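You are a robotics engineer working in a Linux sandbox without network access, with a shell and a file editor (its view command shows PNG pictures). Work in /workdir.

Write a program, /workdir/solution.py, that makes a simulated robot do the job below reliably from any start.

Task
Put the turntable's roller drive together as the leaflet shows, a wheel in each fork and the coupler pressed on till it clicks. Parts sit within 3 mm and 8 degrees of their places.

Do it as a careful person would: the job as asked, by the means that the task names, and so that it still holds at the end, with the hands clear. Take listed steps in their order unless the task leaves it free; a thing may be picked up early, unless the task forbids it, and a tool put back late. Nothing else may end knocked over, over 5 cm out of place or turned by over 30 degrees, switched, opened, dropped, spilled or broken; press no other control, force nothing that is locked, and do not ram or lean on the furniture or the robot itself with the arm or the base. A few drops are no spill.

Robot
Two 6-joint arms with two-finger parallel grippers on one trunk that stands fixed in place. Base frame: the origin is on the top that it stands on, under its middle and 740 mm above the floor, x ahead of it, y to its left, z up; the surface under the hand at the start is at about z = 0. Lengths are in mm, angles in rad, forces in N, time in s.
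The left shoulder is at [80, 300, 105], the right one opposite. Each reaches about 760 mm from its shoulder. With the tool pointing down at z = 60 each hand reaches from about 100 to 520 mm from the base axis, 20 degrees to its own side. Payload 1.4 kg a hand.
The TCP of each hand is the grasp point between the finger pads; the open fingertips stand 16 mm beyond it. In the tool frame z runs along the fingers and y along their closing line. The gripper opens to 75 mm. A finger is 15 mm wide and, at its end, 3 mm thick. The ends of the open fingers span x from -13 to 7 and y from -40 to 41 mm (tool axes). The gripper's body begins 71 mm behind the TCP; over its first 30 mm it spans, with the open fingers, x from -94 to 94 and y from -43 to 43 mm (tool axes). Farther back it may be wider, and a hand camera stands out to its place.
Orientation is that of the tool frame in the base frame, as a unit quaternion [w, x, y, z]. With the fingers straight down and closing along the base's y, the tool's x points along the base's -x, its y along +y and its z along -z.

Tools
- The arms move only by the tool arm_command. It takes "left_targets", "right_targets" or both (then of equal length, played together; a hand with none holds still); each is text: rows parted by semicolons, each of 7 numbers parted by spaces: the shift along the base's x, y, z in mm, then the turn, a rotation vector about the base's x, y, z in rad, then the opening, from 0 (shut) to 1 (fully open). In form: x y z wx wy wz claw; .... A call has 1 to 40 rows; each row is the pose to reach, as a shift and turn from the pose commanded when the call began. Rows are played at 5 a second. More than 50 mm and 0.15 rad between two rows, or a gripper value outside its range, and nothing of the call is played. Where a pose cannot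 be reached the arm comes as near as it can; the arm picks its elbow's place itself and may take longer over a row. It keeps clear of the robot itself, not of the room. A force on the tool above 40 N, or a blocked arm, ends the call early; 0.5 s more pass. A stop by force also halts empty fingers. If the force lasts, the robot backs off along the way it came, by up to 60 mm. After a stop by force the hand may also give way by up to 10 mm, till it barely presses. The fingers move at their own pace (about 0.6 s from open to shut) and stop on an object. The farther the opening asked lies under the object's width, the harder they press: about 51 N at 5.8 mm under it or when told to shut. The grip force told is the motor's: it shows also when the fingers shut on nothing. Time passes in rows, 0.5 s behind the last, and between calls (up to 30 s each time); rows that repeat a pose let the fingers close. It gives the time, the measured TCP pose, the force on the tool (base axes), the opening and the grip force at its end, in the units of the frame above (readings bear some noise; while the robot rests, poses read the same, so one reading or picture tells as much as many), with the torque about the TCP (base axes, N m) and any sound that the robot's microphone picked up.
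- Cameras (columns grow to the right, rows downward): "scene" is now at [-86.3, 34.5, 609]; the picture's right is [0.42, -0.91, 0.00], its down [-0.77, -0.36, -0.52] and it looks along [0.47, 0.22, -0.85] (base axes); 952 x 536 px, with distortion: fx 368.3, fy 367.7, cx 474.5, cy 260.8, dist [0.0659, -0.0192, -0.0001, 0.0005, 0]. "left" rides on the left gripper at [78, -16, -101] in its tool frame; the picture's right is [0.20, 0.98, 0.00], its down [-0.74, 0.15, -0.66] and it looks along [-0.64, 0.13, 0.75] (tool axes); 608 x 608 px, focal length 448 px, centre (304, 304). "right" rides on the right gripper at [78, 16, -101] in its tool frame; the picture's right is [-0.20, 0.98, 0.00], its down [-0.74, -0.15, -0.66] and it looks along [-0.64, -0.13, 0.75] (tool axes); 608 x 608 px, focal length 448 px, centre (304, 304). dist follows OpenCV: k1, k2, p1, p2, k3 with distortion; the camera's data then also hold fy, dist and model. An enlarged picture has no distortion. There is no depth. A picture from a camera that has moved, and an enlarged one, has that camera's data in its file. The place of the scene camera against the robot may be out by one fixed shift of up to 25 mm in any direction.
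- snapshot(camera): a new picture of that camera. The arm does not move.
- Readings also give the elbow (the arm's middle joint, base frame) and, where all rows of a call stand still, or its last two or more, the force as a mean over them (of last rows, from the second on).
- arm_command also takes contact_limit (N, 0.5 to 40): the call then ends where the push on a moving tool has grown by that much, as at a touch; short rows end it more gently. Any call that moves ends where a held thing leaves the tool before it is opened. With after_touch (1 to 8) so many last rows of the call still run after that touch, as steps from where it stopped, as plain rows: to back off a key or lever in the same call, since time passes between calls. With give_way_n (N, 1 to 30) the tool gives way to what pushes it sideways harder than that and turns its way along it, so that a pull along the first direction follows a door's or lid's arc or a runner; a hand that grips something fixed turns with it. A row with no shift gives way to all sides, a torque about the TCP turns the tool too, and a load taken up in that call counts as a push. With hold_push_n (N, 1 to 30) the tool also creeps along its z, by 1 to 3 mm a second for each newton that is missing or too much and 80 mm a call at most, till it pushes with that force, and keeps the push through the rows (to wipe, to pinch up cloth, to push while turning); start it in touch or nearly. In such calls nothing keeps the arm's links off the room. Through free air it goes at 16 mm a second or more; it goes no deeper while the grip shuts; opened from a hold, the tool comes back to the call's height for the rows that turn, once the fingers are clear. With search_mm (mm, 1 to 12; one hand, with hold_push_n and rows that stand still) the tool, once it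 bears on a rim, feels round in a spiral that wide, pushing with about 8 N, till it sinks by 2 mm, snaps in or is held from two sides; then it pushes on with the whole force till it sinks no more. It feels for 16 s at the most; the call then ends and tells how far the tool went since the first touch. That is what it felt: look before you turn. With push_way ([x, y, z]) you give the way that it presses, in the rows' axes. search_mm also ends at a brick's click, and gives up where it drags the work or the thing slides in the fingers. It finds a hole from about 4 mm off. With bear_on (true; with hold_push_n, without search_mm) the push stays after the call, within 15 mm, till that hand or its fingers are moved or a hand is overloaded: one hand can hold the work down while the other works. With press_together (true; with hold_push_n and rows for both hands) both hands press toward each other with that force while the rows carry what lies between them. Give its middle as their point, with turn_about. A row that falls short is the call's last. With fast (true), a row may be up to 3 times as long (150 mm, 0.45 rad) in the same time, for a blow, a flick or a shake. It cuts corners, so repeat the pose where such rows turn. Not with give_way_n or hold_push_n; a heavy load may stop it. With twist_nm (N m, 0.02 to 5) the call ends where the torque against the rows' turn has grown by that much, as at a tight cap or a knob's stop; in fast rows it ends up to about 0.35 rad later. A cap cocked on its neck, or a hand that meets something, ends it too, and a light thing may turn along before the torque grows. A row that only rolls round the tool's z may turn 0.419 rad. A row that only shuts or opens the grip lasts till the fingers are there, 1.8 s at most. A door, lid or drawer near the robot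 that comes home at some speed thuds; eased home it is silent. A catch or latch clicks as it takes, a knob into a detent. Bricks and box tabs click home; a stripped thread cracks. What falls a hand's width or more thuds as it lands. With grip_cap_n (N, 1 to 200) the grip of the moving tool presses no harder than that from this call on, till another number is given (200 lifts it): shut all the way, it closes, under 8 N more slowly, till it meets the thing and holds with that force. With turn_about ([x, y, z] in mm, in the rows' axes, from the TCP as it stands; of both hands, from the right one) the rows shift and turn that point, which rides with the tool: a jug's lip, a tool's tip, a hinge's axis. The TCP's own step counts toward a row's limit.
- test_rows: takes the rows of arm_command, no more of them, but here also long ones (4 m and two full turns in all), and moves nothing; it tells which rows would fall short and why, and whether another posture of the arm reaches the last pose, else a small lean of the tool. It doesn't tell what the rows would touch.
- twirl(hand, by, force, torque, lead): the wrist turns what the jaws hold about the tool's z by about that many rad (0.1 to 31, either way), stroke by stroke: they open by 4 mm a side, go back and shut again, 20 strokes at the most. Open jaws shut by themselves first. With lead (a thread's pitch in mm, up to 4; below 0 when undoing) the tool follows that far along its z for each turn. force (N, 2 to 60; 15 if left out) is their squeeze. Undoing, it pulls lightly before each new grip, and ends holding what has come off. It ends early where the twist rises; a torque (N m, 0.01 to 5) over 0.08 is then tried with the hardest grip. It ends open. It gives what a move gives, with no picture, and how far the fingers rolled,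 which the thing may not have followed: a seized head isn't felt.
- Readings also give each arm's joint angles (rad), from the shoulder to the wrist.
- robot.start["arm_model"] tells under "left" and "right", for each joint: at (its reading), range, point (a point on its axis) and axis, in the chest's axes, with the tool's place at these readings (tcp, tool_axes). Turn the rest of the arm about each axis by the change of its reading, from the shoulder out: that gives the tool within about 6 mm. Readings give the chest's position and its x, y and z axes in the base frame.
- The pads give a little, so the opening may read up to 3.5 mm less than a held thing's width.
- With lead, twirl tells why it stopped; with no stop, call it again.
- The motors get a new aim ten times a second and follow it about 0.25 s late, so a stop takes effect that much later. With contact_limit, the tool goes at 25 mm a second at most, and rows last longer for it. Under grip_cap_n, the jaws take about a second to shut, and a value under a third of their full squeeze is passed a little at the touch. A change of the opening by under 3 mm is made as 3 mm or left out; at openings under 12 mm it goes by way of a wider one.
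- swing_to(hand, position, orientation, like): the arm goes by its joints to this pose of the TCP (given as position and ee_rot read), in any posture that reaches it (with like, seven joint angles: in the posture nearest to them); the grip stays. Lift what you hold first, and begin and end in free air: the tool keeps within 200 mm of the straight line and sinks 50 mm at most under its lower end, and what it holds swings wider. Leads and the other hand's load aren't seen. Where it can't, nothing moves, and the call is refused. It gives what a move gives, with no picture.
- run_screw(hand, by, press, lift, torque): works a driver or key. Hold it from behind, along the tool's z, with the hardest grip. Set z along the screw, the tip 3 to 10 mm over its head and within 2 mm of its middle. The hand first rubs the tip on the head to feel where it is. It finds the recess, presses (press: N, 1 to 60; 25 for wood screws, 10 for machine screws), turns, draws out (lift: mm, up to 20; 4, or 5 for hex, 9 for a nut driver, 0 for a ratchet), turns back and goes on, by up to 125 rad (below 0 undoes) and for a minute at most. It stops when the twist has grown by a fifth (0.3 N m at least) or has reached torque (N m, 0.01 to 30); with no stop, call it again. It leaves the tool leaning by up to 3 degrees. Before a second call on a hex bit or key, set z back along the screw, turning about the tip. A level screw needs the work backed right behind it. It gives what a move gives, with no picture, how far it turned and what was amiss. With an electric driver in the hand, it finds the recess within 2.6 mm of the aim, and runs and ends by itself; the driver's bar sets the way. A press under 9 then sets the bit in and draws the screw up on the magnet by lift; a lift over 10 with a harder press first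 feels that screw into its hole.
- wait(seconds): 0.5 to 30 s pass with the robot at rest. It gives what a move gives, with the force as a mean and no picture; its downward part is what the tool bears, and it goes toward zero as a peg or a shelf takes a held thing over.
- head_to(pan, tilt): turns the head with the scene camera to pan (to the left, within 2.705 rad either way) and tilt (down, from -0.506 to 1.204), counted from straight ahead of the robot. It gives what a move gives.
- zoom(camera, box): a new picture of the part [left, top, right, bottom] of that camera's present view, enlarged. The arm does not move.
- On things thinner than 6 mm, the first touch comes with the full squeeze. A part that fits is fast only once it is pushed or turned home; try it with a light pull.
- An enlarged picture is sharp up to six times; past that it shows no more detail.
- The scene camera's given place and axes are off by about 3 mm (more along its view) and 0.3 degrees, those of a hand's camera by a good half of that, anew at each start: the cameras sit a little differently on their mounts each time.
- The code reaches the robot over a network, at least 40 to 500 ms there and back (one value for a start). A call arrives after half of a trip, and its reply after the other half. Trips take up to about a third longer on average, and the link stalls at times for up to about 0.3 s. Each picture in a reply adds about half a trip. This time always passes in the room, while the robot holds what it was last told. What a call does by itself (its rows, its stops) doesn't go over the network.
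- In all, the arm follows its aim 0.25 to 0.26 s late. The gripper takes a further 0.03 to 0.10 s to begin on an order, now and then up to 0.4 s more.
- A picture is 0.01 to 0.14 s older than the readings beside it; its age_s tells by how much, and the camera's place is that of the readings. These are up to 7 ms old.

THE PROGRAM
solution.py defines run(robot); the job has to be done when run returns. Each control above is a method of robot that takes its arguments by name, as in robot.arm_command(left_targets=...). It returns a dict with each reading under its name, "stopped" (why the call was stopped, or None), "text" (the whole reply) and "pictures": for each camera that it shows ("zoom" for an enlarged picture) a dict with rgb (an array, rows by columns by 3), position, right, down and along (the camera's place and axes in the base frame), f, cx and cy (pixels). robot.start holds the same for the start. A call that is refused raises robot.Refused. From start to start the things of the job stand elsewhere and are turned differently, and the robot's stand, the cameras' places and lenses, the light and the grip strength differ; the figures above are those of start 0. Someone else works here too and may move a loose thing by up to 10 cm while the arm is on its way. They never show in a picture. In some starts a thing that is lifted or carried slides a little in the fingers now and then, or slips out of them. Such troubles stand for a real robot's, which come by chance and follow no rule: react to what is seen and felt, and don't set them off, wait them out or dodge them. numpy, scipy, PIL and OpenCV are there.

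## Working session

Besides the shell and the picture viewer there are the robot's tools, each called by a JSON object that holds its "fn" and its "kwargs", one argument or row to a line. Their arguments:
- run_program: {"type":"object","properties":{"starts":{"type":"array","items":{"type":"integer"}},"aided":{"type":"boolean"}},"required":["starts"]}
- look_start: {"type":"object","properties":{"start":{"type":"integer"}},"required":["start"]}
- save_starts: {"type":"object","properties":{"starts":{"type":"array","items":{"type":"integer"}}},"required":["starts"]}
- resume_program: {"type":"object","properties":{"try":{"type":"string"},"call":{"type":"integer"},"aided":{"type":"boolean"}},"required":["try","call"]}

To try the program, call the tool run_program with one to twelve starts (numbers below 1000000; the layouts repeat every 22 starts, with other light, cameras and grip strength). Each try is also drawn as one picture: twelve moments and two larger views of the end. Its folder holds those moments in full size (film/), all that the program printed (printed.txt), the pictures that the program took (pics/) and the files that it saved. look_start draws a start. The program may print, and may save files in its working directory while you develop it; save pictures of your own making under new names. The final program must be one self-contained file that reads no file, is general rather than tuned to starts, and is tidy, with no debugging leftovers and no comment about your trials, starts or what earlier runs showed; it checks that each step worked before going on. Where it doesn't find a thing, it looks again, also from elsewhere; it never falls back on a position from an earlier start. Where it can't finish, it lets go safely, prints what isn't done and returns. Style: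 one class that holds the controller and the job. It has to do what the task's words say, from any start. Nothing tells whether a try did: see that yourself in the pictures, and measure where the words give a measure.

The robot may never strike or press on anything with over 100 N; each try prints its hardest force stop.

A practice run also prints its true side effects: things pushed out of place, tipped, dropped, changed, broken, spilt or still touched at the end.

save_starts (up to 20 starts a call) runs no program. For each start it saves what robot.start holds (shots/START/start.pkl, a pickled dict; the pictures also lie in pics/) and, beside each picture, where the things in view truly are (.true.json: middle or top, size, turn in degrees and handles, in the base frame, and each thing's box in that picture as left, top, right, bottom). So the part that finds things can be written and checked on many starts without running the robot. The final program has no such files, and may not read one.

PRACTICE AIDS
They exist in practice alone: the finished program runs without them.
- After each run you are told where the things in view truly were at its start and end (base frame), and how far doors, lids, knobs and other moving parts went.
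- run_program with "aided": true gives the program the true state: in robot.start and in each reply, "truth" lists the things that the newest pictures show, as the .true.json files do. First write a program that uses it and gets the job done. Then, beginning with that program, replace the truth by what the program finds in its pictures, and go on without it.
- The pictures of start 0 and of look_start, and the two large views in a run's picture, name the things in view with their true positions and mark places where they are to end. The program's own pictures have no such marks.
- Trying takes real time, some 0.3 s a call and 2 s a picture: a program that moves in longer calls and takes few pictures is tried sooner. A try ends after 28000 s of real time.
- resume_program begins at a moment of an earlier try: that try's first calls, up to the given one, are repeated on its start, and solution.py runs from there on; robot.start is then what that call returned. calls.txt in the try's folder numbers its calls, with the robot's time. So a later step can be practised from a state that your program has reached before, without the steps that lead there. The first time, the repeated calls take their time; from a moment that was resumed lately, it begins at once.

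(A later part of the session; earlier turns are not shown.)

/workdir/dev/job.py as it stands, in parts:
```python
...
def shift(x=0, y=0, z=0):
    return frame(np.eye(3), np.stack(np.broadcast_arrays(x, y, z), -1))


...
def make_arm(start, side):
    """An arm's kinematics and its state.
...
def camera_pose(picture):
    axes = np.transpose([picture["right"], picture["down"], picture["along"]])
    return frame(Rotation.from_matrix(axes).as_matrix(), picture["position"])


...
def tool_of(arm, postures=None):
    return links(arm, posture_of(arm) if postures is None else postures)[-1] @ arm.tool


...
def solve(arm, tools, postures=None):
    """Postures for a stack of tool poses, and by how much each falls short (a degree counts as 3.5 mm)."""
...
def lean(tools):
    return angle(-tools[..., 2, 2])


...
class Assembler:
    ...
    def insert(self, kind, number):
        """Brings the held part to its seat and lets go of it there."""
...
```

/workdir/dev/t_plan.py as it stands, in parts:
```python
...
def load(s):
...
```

{"fn": "run_program", "kwargs": {
  "starts": [4400,4401,4402,4403,4404,4405,4406,4407,4408,4409,4410,4411],
  "aided": false
}}

```text
start 4400: the program ran to its end; ended at 330 s after 286 calls; force stops 0; side effects: none; picture: runs/041_start4400/film.png
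truly, at the start (base frame, mm): turntable plinth middle [242.0, 268.0, 30.0], turned 91.0 degrees; roller guide middle [229.0, 569.0, 8.0], turned -133.0 degrees; turntable wheel middle [317.0, 15.0, 11.0], turned -171.0 degrees; turntable wheel middle [315.0, 70.0, 11.0], turned 103.0 degrees; turntable wheel middle [104.0, 40.0, 11.0], turned -72.0 degrees; drive coupler middle [-15.0, 126.0, 9.0], turned 73.0 degrees; leaflet middle [514.0, 340.0, 133.0], turned -100.0 degrees; wheel rest middle [182.0, -35.0, 4.0], turned -90.0 degrees
truly, at the end (base frame, mm): turntable plinth middle [242.0, 268.0, 30.0], turned 91.0 degrees; roller guide middle [259.0, 268.0, 42.0], turned -90.0 degrees; turntable wheel middle [323.0, 268.0, 45.0], turned -180.0 degrees; turntable wheel middle [201.0, 337.0, 45.0], turned 120.0 degrees; turntable wheel middle [202.0, 199.0, 45.0], turned -120.0 degrees; drive coupler middle [242.0, 268.0, 60.0], turned 152.0 degrees; wheel rest middle [182.0, -35.0, 4.0], turned -90.0 degrees; leaflet middle [514.0, 340.0, 133.0], turned -100.0 degrees

start 4401: the program ran to its end; ended at 542 s after 526 calls; force stops 0; side effects: none; picture: runs/041_start4401/film.png
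truly, at the start (base frame, mm): turntable plinth middle [323.0, 360.0, 30.0], turned -80.0 degrees; roller guide middle [353.0, 619.0, 8.0], turned 25.0 degrees; turntable wheel middle [308.0, 21.0, 11.0], turned 44.0 degrees; turntable wheel middle [206.0, 163.0, 11.0], turned -41.0 degrees; drive coupler middle [394.0, 78.0, 9.0], turned 179.0 degrees; wheel rest middle [232.0, 15.0, 4.0], turned -90.0 degrees
truly, at the end (base frame, mm): turntable plinth middle [323.0, 360.0, 30.0], turned -80.0 degrees; roller guide middle [312.0, 373.0, 42.0], turned 40.0 degrees; turntable wheel middle [401.0, 374.0, 45.0], turned -171.0 degrees; turntable wheel middle [296.0, 285.0, 45.0], turned -110.0 degrees; turntable wheel middle [271.0, 422.0, 45.0], turned -51.0 degrees; drive coupler middle [323.0, 360.0, 60.0], turned 161.0 degrees; wheel rest middle [232.0, 15.0, 4.0], turned -90.0 degrees; leaflet middle [589.0, 344.0, 133.0], turned -89.0 degrees
Trying again, as the wheel slipped out of the fingers.
Trying again, as something is in the way of the left hand.
Trying again, as the wheel slipped out of the fingers.

start 4402: the program ran to its end; ended at 484 s after 412 calls; force stops 0; side effects: none; picture: runs/041_start4402/film.png
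truly, at the start (base frame, mm): turntable plinth middle [265.0, -218.0, 30.0], turned 73.0 degrees; roller guide middle [221.0, 85.0, 8.0], turned -140.0 degrees; turntable wheel middle [362.0, -496.0, 11.0], turned -20.0 degrees; turntable wheel middle [317.0, -509.0, 11.0], turned 63.0 degrees; turntable wheel middle [94.0, -538.0, 11.0], turned 124.0 degrees; wheel rest middle [232.0, -485.0, 4.0], turned -90.0 degrees; leaflet middle [575.0, -94.0, 133.0], turned -81.0 degrees
truly, at the end (base frame, mm): turntable plinth middle [265.0, -218.0, 30.0], turned 73.0 degrees; roller guide middle [281.0, -223.0, 42.0], turned -107.0 degrees; turntable wheel middle [248.0, -140.0, 45.0], turned -77.0 degrees; turntable wheel middle [206.0, -272.0, 45.0], turned -137.0 degrees; turntable wheel middle [342.0, -243.0, 45.0], turned 163.0 degrees; drive coupler middle [265.0, -218.0, 60.0], turned -109.0 degrees; wheel rest middle [232.0, -485.0, 4.0], turned -90.0 degrees
Trying again, as the right arm has no clear posture for its next step.
Trying again, as the wheel slipped out of the fingers.

start 4403: the program ran to its end; ended at 374 s after 293 calls; force stops 0; side effects: none; picture: runs/041_start4403/film.png
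truly, at the start (base frame, mm): turntable plinth middle [315.0, 259.0, 30.0], turned -98.0 degrees; roller guide middle [247.0, 548.0, 8.0], turned 101.0 degrees; turntable wheel middle [88.0, 36.0, 11.0], turned 41.0 degrees; turntable wheel middle [373.0, -129.0, 11.0], turned -4.0 degrees; turntable wheel middle [255.0, 60.0, 11.0], turned -4.0 degrees; drive coupler middle [285.0, -46.0, 9.0], turned -101.0 degrees; leaflet middle [588.0, 300.0, 133.0], turned -90.0 degrees; wheel rest middle [232.0, -85.0, 4.0], turned -90.0 degrees
truly, at the end (base frame, mm): turntable plinth middle [315.0, 259.0, 30.0], turned -98.0 degrees; roller guide middle [308.0, 274.0, 42.0], turned 24.0 degrees; turntable wheel middle [268.0, 193.0, 45.0], turned 54.0 degrees; turntable wheel middle [395.0, 251.0, 45.0], turned -6.0 degrees; turntable wheel middle [282.0, 332.0, 45.0], turned 114.0 degrees; drive coupler middle [315.0, 259.0, 60.0], turned -98.0 degrees; wheel rest middle [232.0, -85.0, 4.0], turned -90.0 degrees; leaflet middle [588.0, 300.0, 133.0], turned -90.0 degrees
Trying again, as the wheel is no longer where it was seen.

start 4404: the program ran to its end; ended at 362 s after 296 calls; force stops 0; side effects: none; picture: runs/041_start4404/film.png
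truly, at the start (base frame, mm): turntable plinth middle [295.0, 224.0, 30.0], turned -91.0 degrees; roller guide middle [124.0, 484.0, 8.0], turned 60.0 degrees; turntable wheel middle [103.0, 102.0, 11.0], turned 63.0 degrees; turntable wheel middle [164.0, 70.0, 11.0], turned 124.0 degrees; turntable wheel middle [435.0, 77.0, 11.0], turned -61.0 degrees; drive coupler middle [434.0, -180.0, 9.0], turned 116.0 degrees; leaflet middle [596.0, 154.0, 133.0], turned -89.0 degrees; wheel rest middle [232.0, -85.0, 4.0], turned -90.0 degrees
truly, at the end (base frame, mm): turntable plinth middle [295.0, 224.0, 30.0], turned -91.0 degrees; roller guide middle [311.0, 224.0, 42.0], turned -91.0 degrees; turntable wheel middle [375.0, 223.0, 45.0], turned 179.0 degrees; turntable wheel middle [253.0, 155.0, 45.0], turned 59.0 degrees; turntable wheel middle [256.0, 294.0, 45.0], turned -61.0 degrees; drive coupler middle [295.0, 224.0, 60.0], turned 149.0 degrees; wheel rest middle [232.0, -85.0, 4.0], turned -90.0 degrees

start 4405: the program ran to its end; ended at 377 s after 303 calls; force stops 0; side effects: none; picture: runs/041_start4405/film.png
truly, at the start (base frame, mm): turntable plinth middle [278.0, 264.0, 30.0], turned 87.0 degrees; roller guide middle [264.0, 528.0, 8.0], turned -142.0 degrees; turntable wheel middle [281.0, -205.0, 11.0], turned 130.0 degrees; turntable wheel middle [149.0, 54.0, 11.0], turned 37.0 degrees; turntable wheel middle [329.0, 37.0, 11.0], turned 174.0 degrees; drive coupler middle [278.0, 67.0, 9.0], turned -93.0 degrees; leaflet middle [595.0, 199.0, 133.0], turned -91.0 degrees; wheel rest middle [232.0, -85.0, 4.0], turned -90.0 degrees
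truly, at the end (base frame, mm): turntable plinth middle [278.0, 264.0, 30.0], turned 87.0 degrees; roller guide middle [269.0, 249.0, 42.0], turned 147.0 degrees; turntable wheel middle [359.0, 259.0, 45.0], turned 177.0 degrees; turntable wheel middle [235.0, 197.0, 45.0], turned 57.0 degrees; turntable wheel middle [242.0, 335.0, 45.0], turned 117.0 degrees; drive coupler middle [278.0, 264.0, 60.0], turned -94.0 degrees; wheel rest middle [232.0, -85.0, 4.0], turned -90.0 degrees

start 4406: the program ran to its end; ended at 543 s after 331 calls; force stops 0; side effects: none; picture: runs/041_start4406/film.png
truly, at the start (base frame, mm): turntable plinth middle [319.0, -170.0, 30.0], turned -47.0 degrees; roller guide middle [200.0, 84.0, 8.0], turned -178.0 degrees; turntable wheel middle [555.0, -363.0, 11.0], turned -101.0 degrees; turntable wheel middle [399.0, -317.0, 11.0], turned -93.0 degrees; drive coupler middle [487.0, -280.0, 9.0], turned -109.0 degrees; wheel rest middle [507.0, -462.0, 4.0], turned -45.0 degrees; leaflet middle [609.0, -65.0, 133.0], turned -43.0 degrees
truly, at the end (base frame, mm): turntable plinth middle [319.0, -170.0, 30.0], turned -47.0 degrees; roller guide middle [323.0, -187.0, 42.0], turned -167.0 degrees; turntable wheel middle [243.0, -146.0, 45.0], turned 163.0 degrees; turntable wheel middle [378.0, -116.0, 45.0], turned -137.0 degrees; turntable wheel middle [336.0, -249.0, 45.0], turned 103.0 degrees; drive coupler middle [319.0, -170.0, 60.0], turned -47.0 degrees; wheel rest middle [507.0, -462.0, 4.0], turned -45.0 degrees

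start 4407: the program ran to its end; ended at 332 s after 272 calls; force stops 0; side effects: none; picture: runs/041_start4407/film.png
truly, at the start (base frame, mm): turntable plinth middle [329.0, 248.0, 30.0], turned -78.0 degrees; roller guide middle [351.0, 542.0, 8.0], turned 4.0 degrees; turntable wheel middle [221.0, 79.0, 11.0], turned 59.0 degrees; turntable wheel middle [292.0, -165.0, 11.0], turned 35.0 degrees; turntable wheel middle [331.0, 82.0, 11.0], turned -20.0 degrees; drive coupler middle [331.0, -38.0, 9.0], turned -6.0 degrees; leaflet middle [600.0, 214.0, 133.0], turned -89.0 degrees; wheel rest middle [232.0, -85.0, 4.0], turned -90.0 degrees
truly, at the end (base frame, mm): turntable plinth middle [351.0, 322.0, 30.0], turned -78.0 degrees; roller guide middle [367.0, 325.0, 42.0], turned -78.0 degrees; turntable wheel middle [297.0, 381.0, 45.0], turned 132.0 degrees; turntable wheel middle [325.0, 246.0, 45.0], turned 72.0 degrees; turntable wheel middle [429.0, 338.0, 45.0], turned 12.0 degrees; drive coupler middle [351.0, 322.0, 60.0], turned 162.0 degrees; wheel rest middle [232.0, -85.0, 4.0], turned -90.0 degrees

start 4408: the program ran to its end; ended at 406 s after 290 calls; force stops 0; side effects: none; picture: runs/041_start4408/film.png
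truly, at the start (base frame, mm): turntable plinth middle [241.0, 236.0, 30.0], turned 177.0 degrees; roller guide middle [201.0, 563.0, 8.0], turned -32.0 degrees; turntable wheel middle [83.0, 94.0, 11.0], turned -25.0 degrees; turntable wheel middle [122.0, -3.0, 11.0], turned 12.0 degrees; turntable wheel middle [330.0, 0.0, 11.0], turned -1.0 degrees; drive coupler middle [-41.0, 96.0, 9.0], turned -141.0 degrees; leaflet middle [551.0, 288.0, 133.0], turned -89.0 degrees; wheel rest middle [182.0, -35.0, 4.0], turned -90.0 degrees
truly, at the end (base frame, mm): turntable plinth middle [241.0, 236.0, 30.0], turned 177.0 degrees; roller guide middle [257.0, 236.0, 42.0], turned -94.0 degrees; turntable wheel middle [197.0, 170.0, 45.0], turned -123.0 degrees; turntable wheel middle [321.0, 232.0, 45.0], turned -4.0 degrees; turntable wheel middle [205.0, 309.0, 45.0], turned -64.0 degrees; drive coupler middle [241.0, 236.0, 60.0], turned 27.0 degrees; wheel rest middle [182.0, -35.0, 4.0], turned -90.0 degrees; leaflet middle [551.0, 288.0, 133.0], turned -89.0 degrees

start 4409: the program ran to its end; ended at 432 s after 270 calls; force stops 1, the hardest at 46 N; side effects: none; picture: runs/041_start4409/film.png
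truly, at the start (base frame, mm): turntable plinth middle [332.0, 201.0, 30.0], turned -97.0 degrees; roller guide middle [263.0, 525.0, 8.0], turned 59.0 degrees; turntable wheel middle [80.0, 146.0, 11.0], turned 11.0 degrees; turntable wheel middle [141.0, 8.0, 11.0], turned 12.0 degrees; turntable wheel middle [430.0, -50.0, 11.0], turned 177.0 degrees; drive coupler middle [105.0, 81.0, 9.0], turned -34.0 degrees; leaflet middle [587.0, 248.0, 133.0], turned -86.0 degrees; wheel rest middle [232.0, -85.0, 4.0], turned -90.0 degrees
truly, at the end (base frame, mm): turntable plinth middle [332.0, 201.0, 30.0], turned -97.0 degrees; roller guide middle [322.0, 188.0, 42.0], turned 143.0 degrees; turntable wheel middle [80.0, 146.0, 11.0], turned 11.0 degrees; turntable wheel middle [140.0, 10.0, 11.0], turned 9.0 degrees; turntable wheel middle [305.0, 22.0, 11.0], turned 87.0 degrees; drive coupler middle [105.0, 81.0, 9.0], turned -34.0 degrees; wheel rest middle [232.0, -85.0, 4.0], turned -90.0 degrees; leaflet middle [587.0, 248.0, 133.0], turned -86.0 degrees
Trying again, as the roller guide slipped out of the fingers.
Trying again, as the roller guide slipped out of the fingers.
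Trying again, as the wheel is no longer where it was seen.
Trying again, as the left arm has no clear posture for its next step.
Trying again, as row 1 steps farther than a row can; nothing moved.
Trying again, as the left arm has no clear posture for its next step.
Trying again, as row 1 steps farther than a row can; nothing moved.
Trying again, as the left arm has no clear posture for its next step.
Trying again, as the left arm was stopped: stopped in row 9 (left hand): the force on the tool passed its limit at 46 N (the readings are from after the stop); the commanded pose is now the measured one.
Trying again, as the wheel is not to be made out in the fingers.
Not done: the wheel 1 is not in its place.
Not done: the wheel 2 is not in its place.
Not done: the wheel 3 is not in its place.
Not done: the coupler 1 is not in its place.

start 4410: the program ran to its end; ended at 472 s after 389 calls; force stops 0; side effects: none; picture: runs/041_start4410/film.png
truly, at the start (base frame, mm): turntable plinth middle [302.0, -223.0, 30.0], turned 140.0 degrees; roller guide middle [183.0, 51.0, 8.0], turned 65.0 degrees; turntable wheel middle [588.0, -367.0, 11.0], turned 175.0 degrees; turntable wheel middle [436.0, -321.0, 11.0], turned 177.0 degrees; turntable wheel middle [417.0, -569.0, 11.0], turned 100.0 degrees; drive coupler middle [648.0, -404.0, 9.0], turned 73.0 degrees; leaflet middle [570.0, -93.0, 133.0], turned -54.0 degrees; wheel rest middle [507.0, -462.0, 4.0], turned -45.0 degrees
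truly, at the end (base frame, mm): turntable plinth middle [302.0, -223.0, 30.0], turned 140.0 degrees; roller guide middle [313.0, -210.0, 42.0], turned -42.0 degrees; turntable wheel middle [223.0, -205.0, 45.0], turned -12.0 degrees; turntable wheel middle [356.0, -163.0, 45.0], turned -132.0 degrees; turntable wheel middle [327.0, -298.0, 45.0], turned 109.0 degrees; drive coupler middle [302.0, -223.0, 60.0], turned 80.0 degrees; wheel rest middle [507.0, -462.0, 4.0], turned -45.0 degrees

start 4411: the program ran to its end; ended at 459 s after 310 calls; force stops 0; side effects: none; picture: runs/041_start4411/film.png
truly, at the start (base frame, mm): turntable plinth middle [296.0, 248.0, 30.0], turned 8.0 degrees; roller guide middle [259.0, 500.0, 8.0], turned -27.0 degrees; turntable wheel middle [457.0, 67.0, 11.0], turned 143.0 degrees; turntable wheel middle [340.0, 67.0, 11.0], turned 175.0 degrees; turntable wheel middle [327.0, -1.0, 11.0], turned -154.0 degrees; drive coupler middle [152.0, 77.0, 9.0], turned -177.0 degrees; leaflet middle [552.0, 380.0, 133.0], turned -94.0 degrees; wheel rest middle [232.0, 15.0, 4.0], turned -90.0 degrees
truly, at the end (base frame, mm): turntable plinth middle [296.0, 248.0, 30.0], turned 8.0 degrees; roller guide middle [312.0, 251.0, 42.0], turned -83.0 degrees; turntable wheel middle [264.0, 175.0, 45.0], turned 67.0 degrees; turntable wheel middle [375.0, 259.0, 45.0], turned -173.0 degrees; turntable wheel middle [248.0, 312.0, 45.0], turned 127.0 degrees; drive coupler middle [296.0, 248.0, 60.0], turned -83.0 degrees; leaflet middle [552.0, 380.0, 133.0], turned -94.0 degrees; wheel rest middle [232.0, 15.0, 4.0], turned -90.0 degrees
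Trying again, as the coupler is no longer where it was seen.
```

View /workdir/runs/041_start4409/film.png

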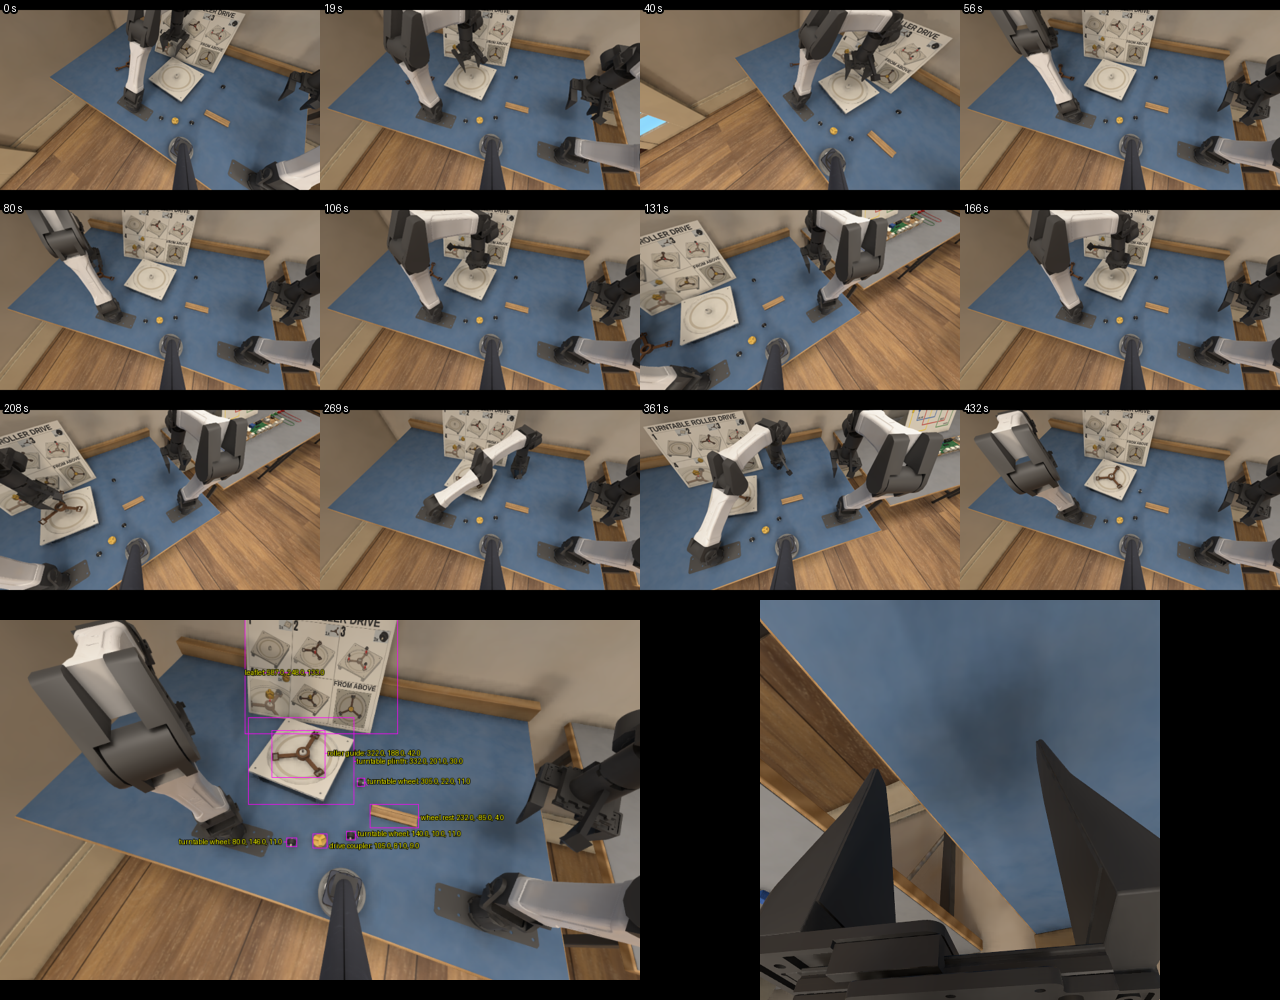

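```bash
cd /workdir/runs/041_start4409; ls; cat printed.txt; wc calls.txt; cut -c1-170 calls.txt | sed -n 120,275p
```

```text
calls.txt
film
film.png
pics
printed.txt
solution.py
Trying again, as the roller guide slipped out of the fingers.
Trying again, as the roller guide slipped out of the fingers.
Trying again, as the wheel is no longer where it was seen.
Trying again, as the left arm has no clear posture for its next step.
Trying again, as row 1 steps farther than a row can; nothing moved.
Trying again, as the left arm has no clear posture for its next step.
Trying again, as row 1 steps farther than a row can; nothing moved.
Trying again, as the left arm has no clear posture for its next step.
Trying again, as the left arm was stopped: stopped in row 9 (left hand): the force on the tool passed its limit at 46 N (the readings are from after the stop); the commanded pose is now the measured one.
Trying again, as the wheel is not to be made out in the fingers.
Not done: the wheel 1 is not in its place.
Not done: the wheel 2 is not in its place.
Not done: the wheel 3 is not in its place.
Not done: the coupler 1 is not in its place.
 268 1072 5359 calls.txt
120 169.8 s zoom
121 171.0 s zoom
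122 174.0 s head_to
123 174.2 s snapshot
124 175.0 s zoom
125 176.4 s zoom
126 177.5 s zoom
127 180.4 s arm_command
128 181.1 s test_rows
129 185.4 s arm_command
130 185.7 s snapshot
131 186.4 s zoom
132 187.6 s test_rows
133 188.6 s arm_command
134 188.8 s zoom
135 190.3 s arm_command
136 190.6 s zoom
137 191.9 s arm_command
138 192.2 s zoom
139 194.1 s arm_command
140 195.7 s arm_command
141 195.9 s zoom
142 196.6 s test_rows
143 205.4 s arm_command
144 208.1 s arm_command
145 208.4 s snapshot
146 208.8 s zoom
147 210.1 s arm_command
148 210.4 s snapshot
149 210.8 s zoom
150 212.1 s arm_command
151 212.4 s snapshot
152 212.8 s zoom
153 213.3 s test_rows
154 218.2 s arm_command
155 218.5 s test_rows
156 224.2 s arm_command
157 225.4 s arm_command
158 227.0 s arm_command
159 227.2 s snapshot
160 227.6 s zoom
161 229.7 s head_to
162 229.9 s snapshot
163 230.6 s zoom
164 231.4 s zoom
165 232.2 s zoom
166 234.2 s arm_command
167 234.9 s test_rows
168 240.7 s arm_command
169 240.9 s snapshot
170 241.6 s zoom
171 242.4 s test_rows
172 243.6 s arm_command
173 243.8 s zoom
174 246.8 s arm_command
175 247.1 s snapshot
176 247.7 s zoom
177 249.4 s arm_command
178 268.8 s arm_command
179 269.1 s snapshot
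180 269.7 s zoom
181 271.4 s arm_command
182 272.1 s test_rows
183 273.7 s arm_command
184 273.9 s snapshot
185 274.6 s zoom
186 276.3 s arm_command
187 296.5 s arm_command
188 296.8 s snapshot
189 297.4 s zoom
190 299.1 s arm_command
191 299.9 s test_rows
192 301.5 s arm_command
193 301.8 s snapshot
194 302.4 s zoom
195 304.1 s arm_command
196 326.1 s arm_command
197 327.9 s wait
198 328.9 s swing_to
199 330.6 s arm_command
200 330.9 s snapshot
201 331.5 s zoom
202 333.2 s arm_command
203 334.0 s test_rows
204 338.5 s arm_command
205 338.8 s snapshot
206 339.4 s zoom
207 340.4 s test_rows
208 341.4 s arm_command
209 341.6 s zoom
210 343.3 s arm_command
211 343.6 s test_rows
212 347.8 s arm_command
213 348.0 s zoom
214 349.5 s arm_command
215 349.8 s test_rows
216 353.5 s arm_command
217 353.8 s zoom
218 355.5 s arm_command
219 357.1 s arm_command
220 357.3 s zoom
221 358.7 s head_to
222 359.0 s snapshot
223 360.8 s head_to
224 361.1 s snapshot
225 362.2 s test_rows
226 371.0 s arm_command
227 372.8 s arm_command
228 374.1 s arm_command
229 375.7 s arm_command
230 377.1 s arm_command
231 378.6 s arm_command
232 379.0 s test_rows
233 384.8 s arm_command
234 385.1 s snapshot
235 385.7 s zoom
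236 386.6 s zoom
237 387.6 s zoom
238 388.5 s zoom
239 389.4 s zoom
240 390.3 s zoom
241 392.6 s head_to
242 392.9 s snapshot
243 393.6 s zoom
244 394.4 s zoom
245 395.2 s zoom
246 397.0 s arm_command
247 397.7 s test_rows
248 406.5 s arm_command
249 407.6 s arm_command
250 407.9 s snapshot
251 408.5 s zoom
252 409.5 s test_rows
253 410.5 s arm_command
254 410.7 s zoom
255 412.2 s arm_command
256 412.5 s zoom
257 413.8 s arm_command
258 414.1 s zoom
259 416.0 s arm_command
260 417.6 s arm_command
261 417.8 s zoom
262 418.8 s arm_command
263 420.5 s wait
264 421.6 s swing_to
265 421.9 s test_rows
266 428.6 s arm_command
267 429.0 s test_rows
268 432.2 s arm_command
```

```bash
cd /workdir; . dev/env; cat dev/pics.py; ls runs/041_start4409/pics | grep png | tail -70 | tr '\n' ' '; cat runs/041_start4409/pics/$(ls runs/041_start4409/pics | grep json | tail -1); ls runs/041_start4409/film
```

```text
import sys,glob,os,cv2,numpy as np
# usage: pics.py RUN from to [cols] [size]
run,a,b=sys.argv[1],int(sys.argv[2]),int(sys.argv[3]); cols=int(sys.argv[4]) if len(sys.argv)>4 else 6; S=int(sys.argv[5]) if len(sys.argv)>5 else 260
fs=[f for f in sorted(glob.glob(f'/workdir/runs/{run}/pics/*.png'),key=lambda f:int(os.path.basename(f).split('_')[0])) if a<=int(os.path.basename(f).split('_')[0])<=b]
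ims=[]
for f in fs:
    im=cv2.imread(f)
    if im.shape[1]>im.shape[0] and 'zoom' in f: im=im[:,(im.shape[1]-im.shape[0])//2:][:,:im.shape[0]]
    im=cv2.resize(im,(S,S),interpolation=cv2.INTER_AREA); cv2.putText(im,os.path.basename(f)[:-4],(5,18),0,.55,(0,255,255),2); ims.append(im)
while len(ims)%cols: ims.append(ims[0]*0)
cv2.imwrite('/workdir/dev/a.png',np.vstack([np.hstack(ims[i:i+cols]) for i in range(0,len(ims),cols)]))
134_zoom.png 135_left.png 136_zoom.png 139_scene.png 140_zoom.png 141_zoom.png 142_zoom.png 143_zoom.png 145_scene.png 146_zoom.png 147_zoom.png 148_zoom.png 153_left.png 154_zoom.png 157_zoom.png 159_zoom.png 161_zoom.png 165_zoom.png 170_left.png 171_zoom.png 173_left.png 174_zoom.png 176_left.png 177_zoom.png 185_left.png 186_zoom.png 188_scene.png 189_zoom.png 190_zoom.png 191_zoom.png 195_left.png 196_zoom.png 200_zoom.png 202_left.png 203_zoom.png 207_left.png 208_zoom.png 213_left.png 214_zoom.png 218_left.png 219_zoom.png 224_left.png 225_zoom.png 232_left.png 233_zoom.png 237_left.png 238_zoom.png 241_zoom.png 246_zoom.png 250_zoom.png 253_zoom.png 255_scene.png 257_scene.png 268_left.png 269_zoom.png 270_zoom.png 271_zoom.png 272_zoom.png 273_zoom.png 274_zoom.png 276_scene.png 277_zoom.png 278_zoom.png 279_zoom.png 284_left.png 285_zoom.png 288_zoom.png 290_zoom.png 293_zoom.png 296_zoom.png {"position": [66.7, -26.4, 172.2], "right": [-0.4063, 0.9132, -0.0315], "down": [0.7056, 0.3355, 0.6242], "along": [0.5806, 0.2314, -0.7807], "f": 1650.1, "cx": 287.4, "cy": 508.5, "age_s": 0.051}00_0s.png
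01_19s.png
02_40s.png
03_56s.png
04_80s.png
05_106s.png
06_131s.png
07_166s.png
08_208s.png
09_269s.png
10_361s.png
11_432s.png
```

```bash
cd /workdir; . dev/env; python dev/pics.py 041_start4409 185 300 7 230; python - <<'E'
import json,glob,os
for f in sorted(glob.glob('/workdir/runs/041_start4409/pics/*.json'),key=lambda f:int(os.path.basename(f).split('_')[0])):
    n=int(os.path.basename(f).split('_')[0])
    if n>=185:
        j=json.load(open(f)); print(os.path.basename(f), j['position'], j['along'] , j['right'])
E
```

```text
185_left.json [274.3, 146.4, 209.2] [0.4839, 0.438, -0.7577] [-0.6995, 0.7138, -0.034]
186_zoom.json [274.3, 146.4, 209.2] [0.484, 0.4379, -0.7576] [-0.6995, 0.7138, -0.0341]
188_scene.json [-84.5, 23.4, 606.8] [0.4759, 0.1475, -0.867] [0.2961, -0.9552, 0.0]
189_zoom.json [-84.5, 23.4, 606.8] [0.4759, 0.1475, -0.867] [0.2961, -0.9552, 0.0]
190_zoom.json [-84.5, 23.4, 606.8] [0.4759, 0.1475, -0.867] [0.2961, -0.9552, 0.0]
191_zoom.json [-84.5, 23.4, 606.8] [0.4759, 0.1475, -0.867] [0.2961, -0.9552, 0.0]
195_left.json [330.1, -47.7, 168.3] [0.7291, -0.0687, -0.6809] [-0.1188, 0.9672, -0.2248]
196_zoom.json [330.1, -47.7, 168.3] [0.7291, -0.0688, -0.6808] [-0.1187, 0.9672, -0.2249]
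200_zoom.json [339.6, -50.0, 168.1] [0.7485, -0.0588, -0.6605] [-0.1381, 0.9605, -0.2419]
202_left.json [345.0, -54.0, 119.5] [0.6896, -0.0351, -0.7233] [-0.1452, 0.9719, -0.1856]
203_zoom.json [345.0, -54.0, 119.4] [0.6895, -0.0352, -0.7234] [-0.1452, 0.9718, -0.1856]
207_left.json [346.1, -55.0, 120.6] [0.6923, -0.0494, -0.72] [-0.1422, 0.9687, -0.2033]
208_zoom.json [346.1, -55.0, 120.6] [0.6923, -0.0494, -0.7199] [-0.1422, 0.9687, -0.2033]
213_left.json [344.8, -53.8, 121.4] [0.6823, -0.0464, -0.7296] [-0.1473, 0.9688, -0.1994]
214_zoom.json [344.8, -53.8, 121.4] [0.6823, -0.0464, -0.7296] [-0.1473, 0.9688, -0.1994]
218_left.json [345.5, -54.7, 121.5] [0.6802, -0.055, -0.731] [-0.1463, 0.9669, -0.2088]
219_zoom.json [345.5, -54.7, 121.5] [0.6801, -0.055, -0.7311] [-0.1464, 0.9669, -0.2088]
224_left.json [345.7, -54.2, 122.4] [0.6781, -0.0551, -0.7329] [-0.1483, 0.9664, -0.2099]
225_zoom.json [345.7, -54.2, 122.4] [0.678, -0.0551, -0.7329] [-0.1483, 0.9664, -0.2099]
232_left.json [343.3, -43.4, 168.5] [0.6806, -0.1179, -0.7231] [-0.1489, 0.9441, -0.294]
233_zoom.json [343.3, -43.4, 168.6] [0.6809, -0.1181, -0.7228] [-0.1487, 0.944, -0.2944]
237_left.json [320.8, -101.9, 136.3] [0.8489, 0.2469, -0.4673] [-0.3252, 0.9409, -0.0937]
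238_zoom.json [320.8, -102.2, 135.6] [0.8487, 0.247, -0.4677] [-0.325, 0.9412, -0.0928]
241_zoom.json [317.2, -102.0, 140.7] [0.8564, 0.2497, -0.4518] [-0.3278, 0.9392, -0.1021]
246_zoom.json [317.9, -100.5, 115.4] [0.8604, 0.2441, -0.4473] [-0.323, 0.9402, -0.108]
250_zoom.json [317.6, -99.8, 89.8] [0.8575, 0.2456, -0.4521] [-0.3256, 0.9394, -0.1073]
253_zoom.json [317.2, -99.2, 134.4] [0.8592, 0.2433, -0.4501] [-0.3244, 0.9393, -0.1116]
255_scene.json [-84.5, 23.4, 606.8] [0.4759, 0.1475, -0.867] [0.2961, -0.9552, 0.0]
257_scene.json [-84.5, -23.3, 606.8] [0.476, -0.1476, -0.867] [-0.2961, -0.9552, 0.0]
268_left.json [152.1, 307.9, 225.3] [0.62, 0.2634, -0.739] [-0.4142, 0.91, -0.0231]
269_zoom.json [152.0, 307.9, 225.3] [0.62, 0.2635, -0.7391] [-0.4142, 0.9099, -0.0231]
270_zoom.json [152.0, 307.9, 225.2] [0.6198, 0.2635, -0.7392] [-0.4143, 0.9099, -0.023]
271_zoom.json [152.0, 307.9, 225.2] [0.6197, 0.2636, -0.7392] [-0.4144, 0.9099, -0.023]
272_zoom.json [151.9, 307.9, 225.2] [0.6196, 0.2637, -0.7393] [-0.4145, 0.9098, -0.0229]
273_zoom.json [151.9, 307.9, 225.2] [0.6195, 0.2637, -0.7394] [-0.4146, 0.9098, -0.0229]
274_zoom.json [151.9, 307.9, 225.2] [0.6194, 0.2638, -0.7394] [-0.4147, 0.9097, -0.0228]
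276_scene.json [-84.6, 23.5, 606.8] [0.4759, 0.1479, -0.867] [0.2969, -0.9549, 0.0]
277_zoom.json [-84.6, 23.5, 606.8] [0.4759, 0.1479, -0.867] [0.2969, -0.9549, 0.0]
278_zoom.json [-84.6, 23.5, 606.8] [0.4759, 0.1479, -0.867] [0.2969, -0.9549, 0.0]
279_zoom.json [-84.6, 23.5, 606.8] [0.4759, 0.1479, -0.867] [0.2969, -0.9549, 0.0]
284_left.json [58.3, -21.9, 183.0] [0.5816, 0.2086, -0.7862] [-0.3754, 0.9263, -0.032]
285_zoom.json [58.3, -21.9, 183.0] [0.5817, 0.2085, -0.7862] [-0.3754, 0.9264, -0.032]
288_zoom.json [64.5, -28.7, 182.6] [0.5799, 0.2364, -0.7796] [-0.4007, 0.916, -0.0204]
290_zoom.json [66.5, -28.4, 153.3] [0.5797, 0.2389, -0.779] [-0.4125, 0.9105, -0.0278]
293_zoom.json [66.8, -29.0, 132.1] [0.5776, 0.2372, -0.7811] [-0.413, 0.9103, -0.029]
296_zoom.json [66.7, -26.4, 172.2] [0.5806, 0.2314, -0.7807] [-0.4063, 0.9132, -0.0315]
```

View /workdir/dev/a.png

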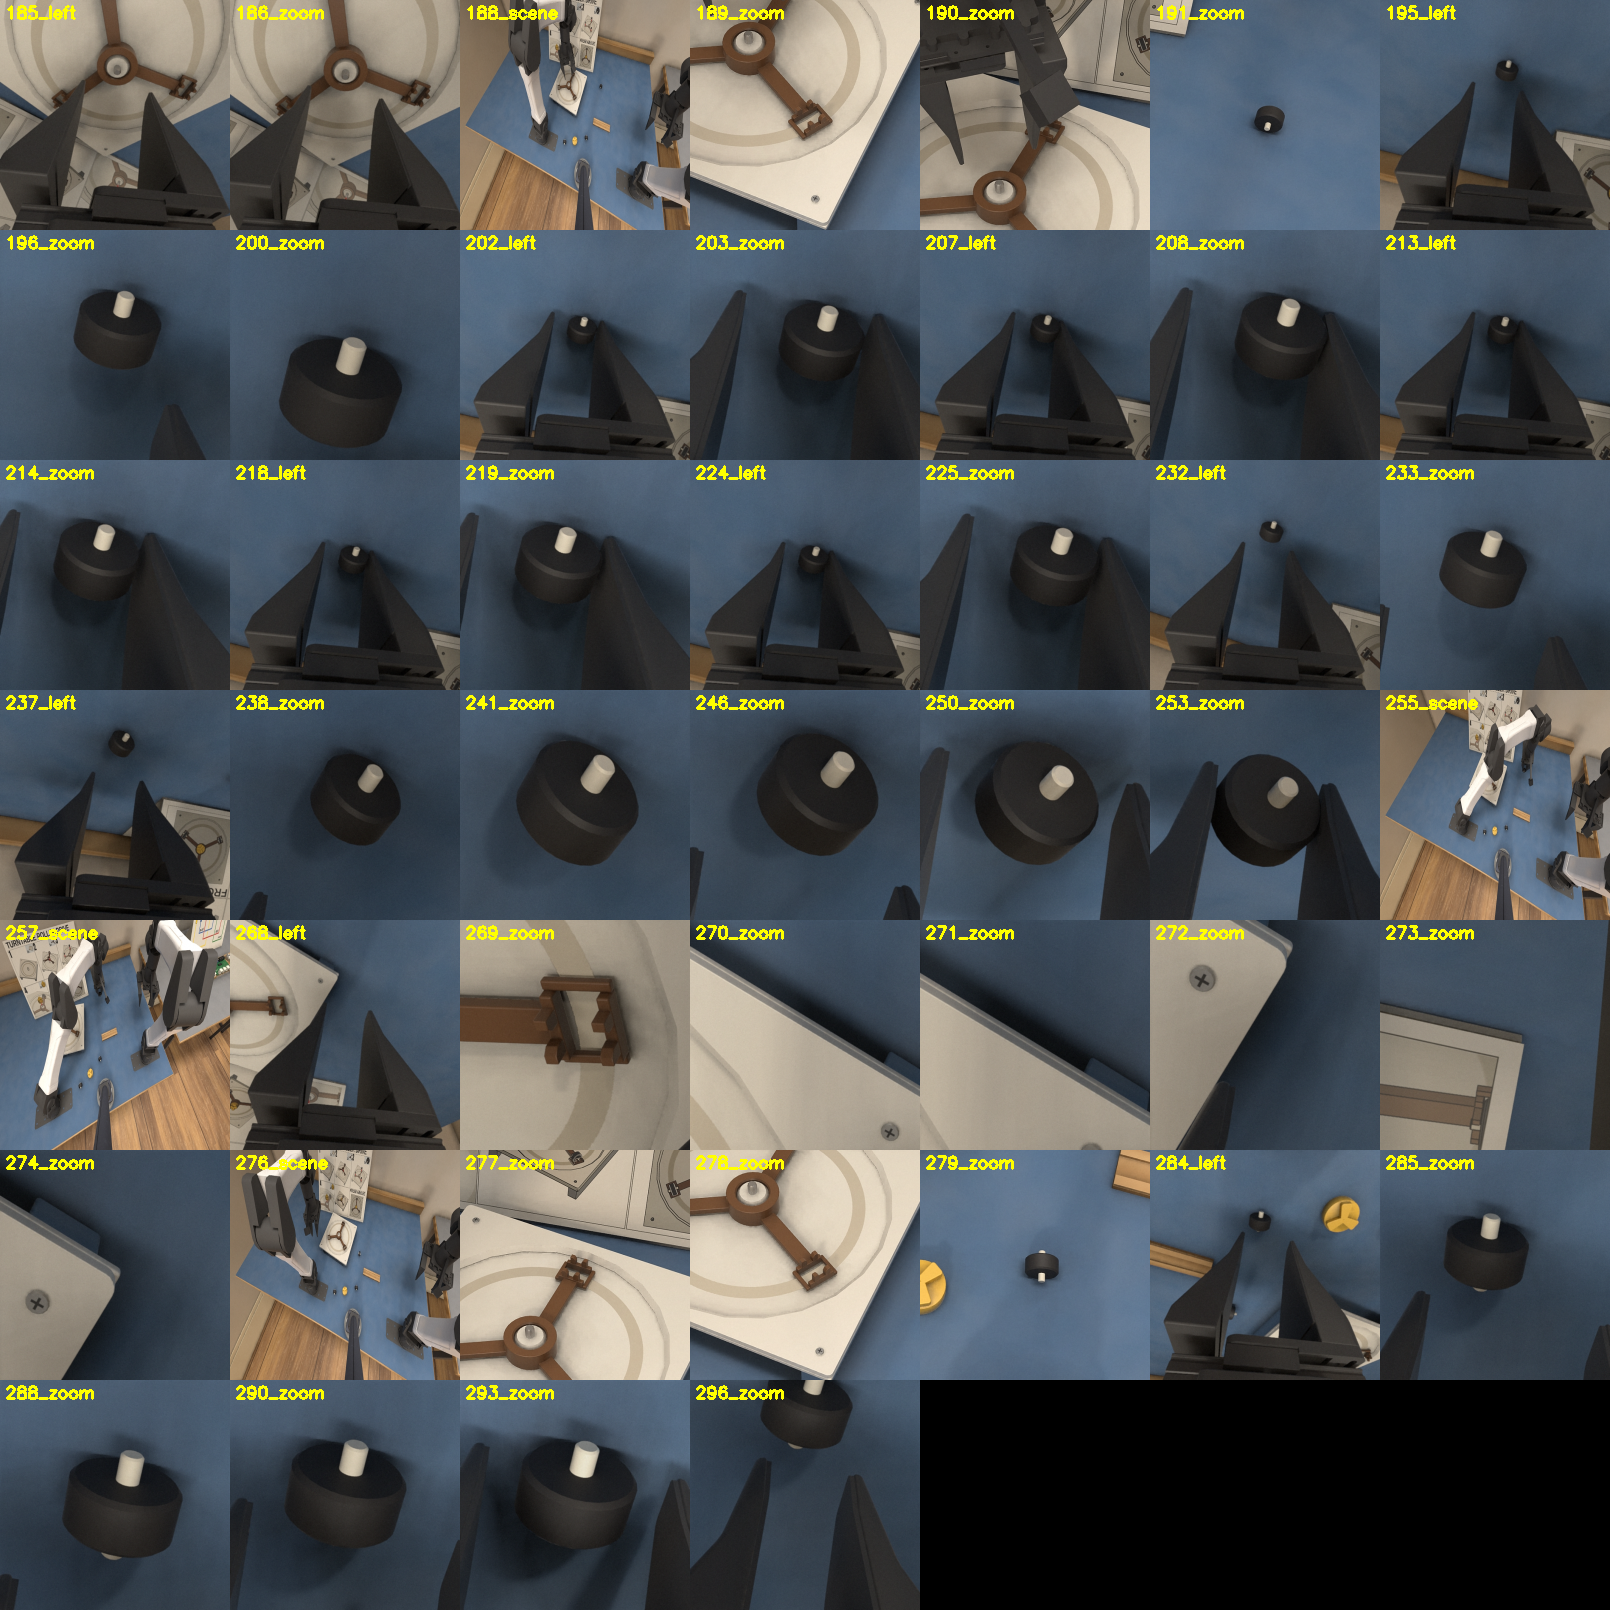

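```bash
cd /workdir; . dev/env; cat dev/env; ls shots | head -30 | tr '\n' ' '; cat > dev/t_ik.py <<'E'
import pickle, json, sys
sys.path.insert(0,'/workdir/dev')
from job import *
np.set_printoptions(precision=2, suppress=True, linewidth=200)
start = pickle.load(open('/workdir/shots/9/start.pkl','rb'))
arm = make_arm(start,'left')
print(arm.limits)
for n in ('195_left','200_zoom','202_left','232_left'):
    cam = camera_pose(json.load(open(f'/workdir/runs/041_start4409/pics/{n}.json')))
    tool = cam @ inv(arm.eye)
    q, s = solve(arm, tool[None]); print(n, tool[:3,3], 'lean', lean(tool), q, s)
    for h in (10, 20, 30, 38, 50):
        q2, s2 = solve(arm, shift(z=[h]) @ tool, q)
        print('    rise', h, q2, s2, tool_of(arm, q2[0])[:3,3] - tool[:3,3])
E
python dev/t_ik.py
```

```text
0 1 10 11 12 124 13 131 14 15 16 17 18 19 2 20 21 22 23 3 4 5 6 7 8 9 [[-2.58 -1.54  0.3  -1.54  0.03 -2.06]
 [ 3.02  2.06  3.05  1.54  3.11  2.06]]
195_left [418.97 -57.7   76.63] lean 13.682121454610403 [[0.7  1.04 0.46 1.42 1.48 0.64]] [0.]
    rise 10 [[0.7  1.13 0.33 1.51 1.48 0.64]] [21.67] [-2.09  1.77 -9.88]
    rise 20 [[0.7  1.04 0.37 1.51 1.48 0.64]] [89.25] [-4.7   3.97 20.07]
    rise 30 [[0.7  1.09 0.33 1.51 1.48 0.64]] [22.3] [-1.21  1.02  9.71]
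    rise 38 [[0.7  1.12 0.33 1.51 1.48 0.64]] [24.74] [-2.01  1.7  -8.52]
    rise 50 [[0.7  1.33 0.33 1.51 1.48 0.64]] [68.07] [ -15.29   12.9  -105.2 ]
200_zoom [431.1  -58.91  78.94] lean 15.136112021059233 [[0.69 1.09 0.34 1.45 1.49 0.65]] [0.01]
    rise 10 [[0.69 1.22 0.33 1.51 1.49 0.65]] [11.55] [-13.71  11.32 -58.09]
    rise 20 [[0.69 1.08 0.33 1.5  1.49 0.65]] [21.51] [-7.98  6.59 10.2 ]
    rise 30 [[0.69 1.13 0.33 1.51 1.49 0.65]] [23.7] [ -9.42   7.78 -15.61]
    rise 38 [[0.69 0.89 0.58 1.42 1.49 0.65]] [161.33] [-20.56  16.98  36.66]
    rise 50 [[0.69 1.18 0.33 1.51 1.49 0.65]] [29.31] [-11.39   9.41 -38.72]
202_left [428.57 -59.63  22.62] lean 10.708262828433536 [[0.69 1.21 0.34 1.43 1.47 0.64]] [0.01]
    rise 10 [[0.69 1.29 0.33 1.51 1.47 0.64]] [38.27] [-18.39  15.13 -35.28]
    rise 20 [[0.69 1.28 0.33 1.51 1.47 0.64]] [10.77] [-17.54  14.43 -30.8 ]
    rise 30 [[0.69 1.21 0.33 1.51 1.47 0.64]] [21.25] [-11.89   9.78   5.81]
    rise 38 [[0.69 1.24 0.33 1.51 1.47 0.64]] [23.18] [-13.73  11.3   -7.85]
    rise 50 [[0.69 1.   0.54 1.44 1.47 0.64]] [161.37] [-19.99  16.45  51.44]
232_left [425.66 -60.11  71.86] lean 17.001867263798744 [[0.66 1.11 0.36 1.45 1.37 0.64]] [0.01]
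    rise 10 [[0.66 1.22 0.33 1.51 1.37 0.64]] [26.25] [-10.77   8.38 -44.07]
    rise 20 [[0.66 1.   0.49 1.43 1.37 0.64]] [115.88] [-10.39   8.1   20.49]
    rise 30 [[0.66 0.92 0.62 1.39 1.37 0.63]] [143.15] [-18.04  14.07  28.35]
    rise 38 [[0.66 0.97 0.49 1.47 1.37 0.64]] [148.8] [-16.94  13.2   37.59]
    rise 50 [[0.66 1.17 0.33 1.51 1.37 0.64]] [142.87] [ -8.24   6.4  -20.7 ]
```

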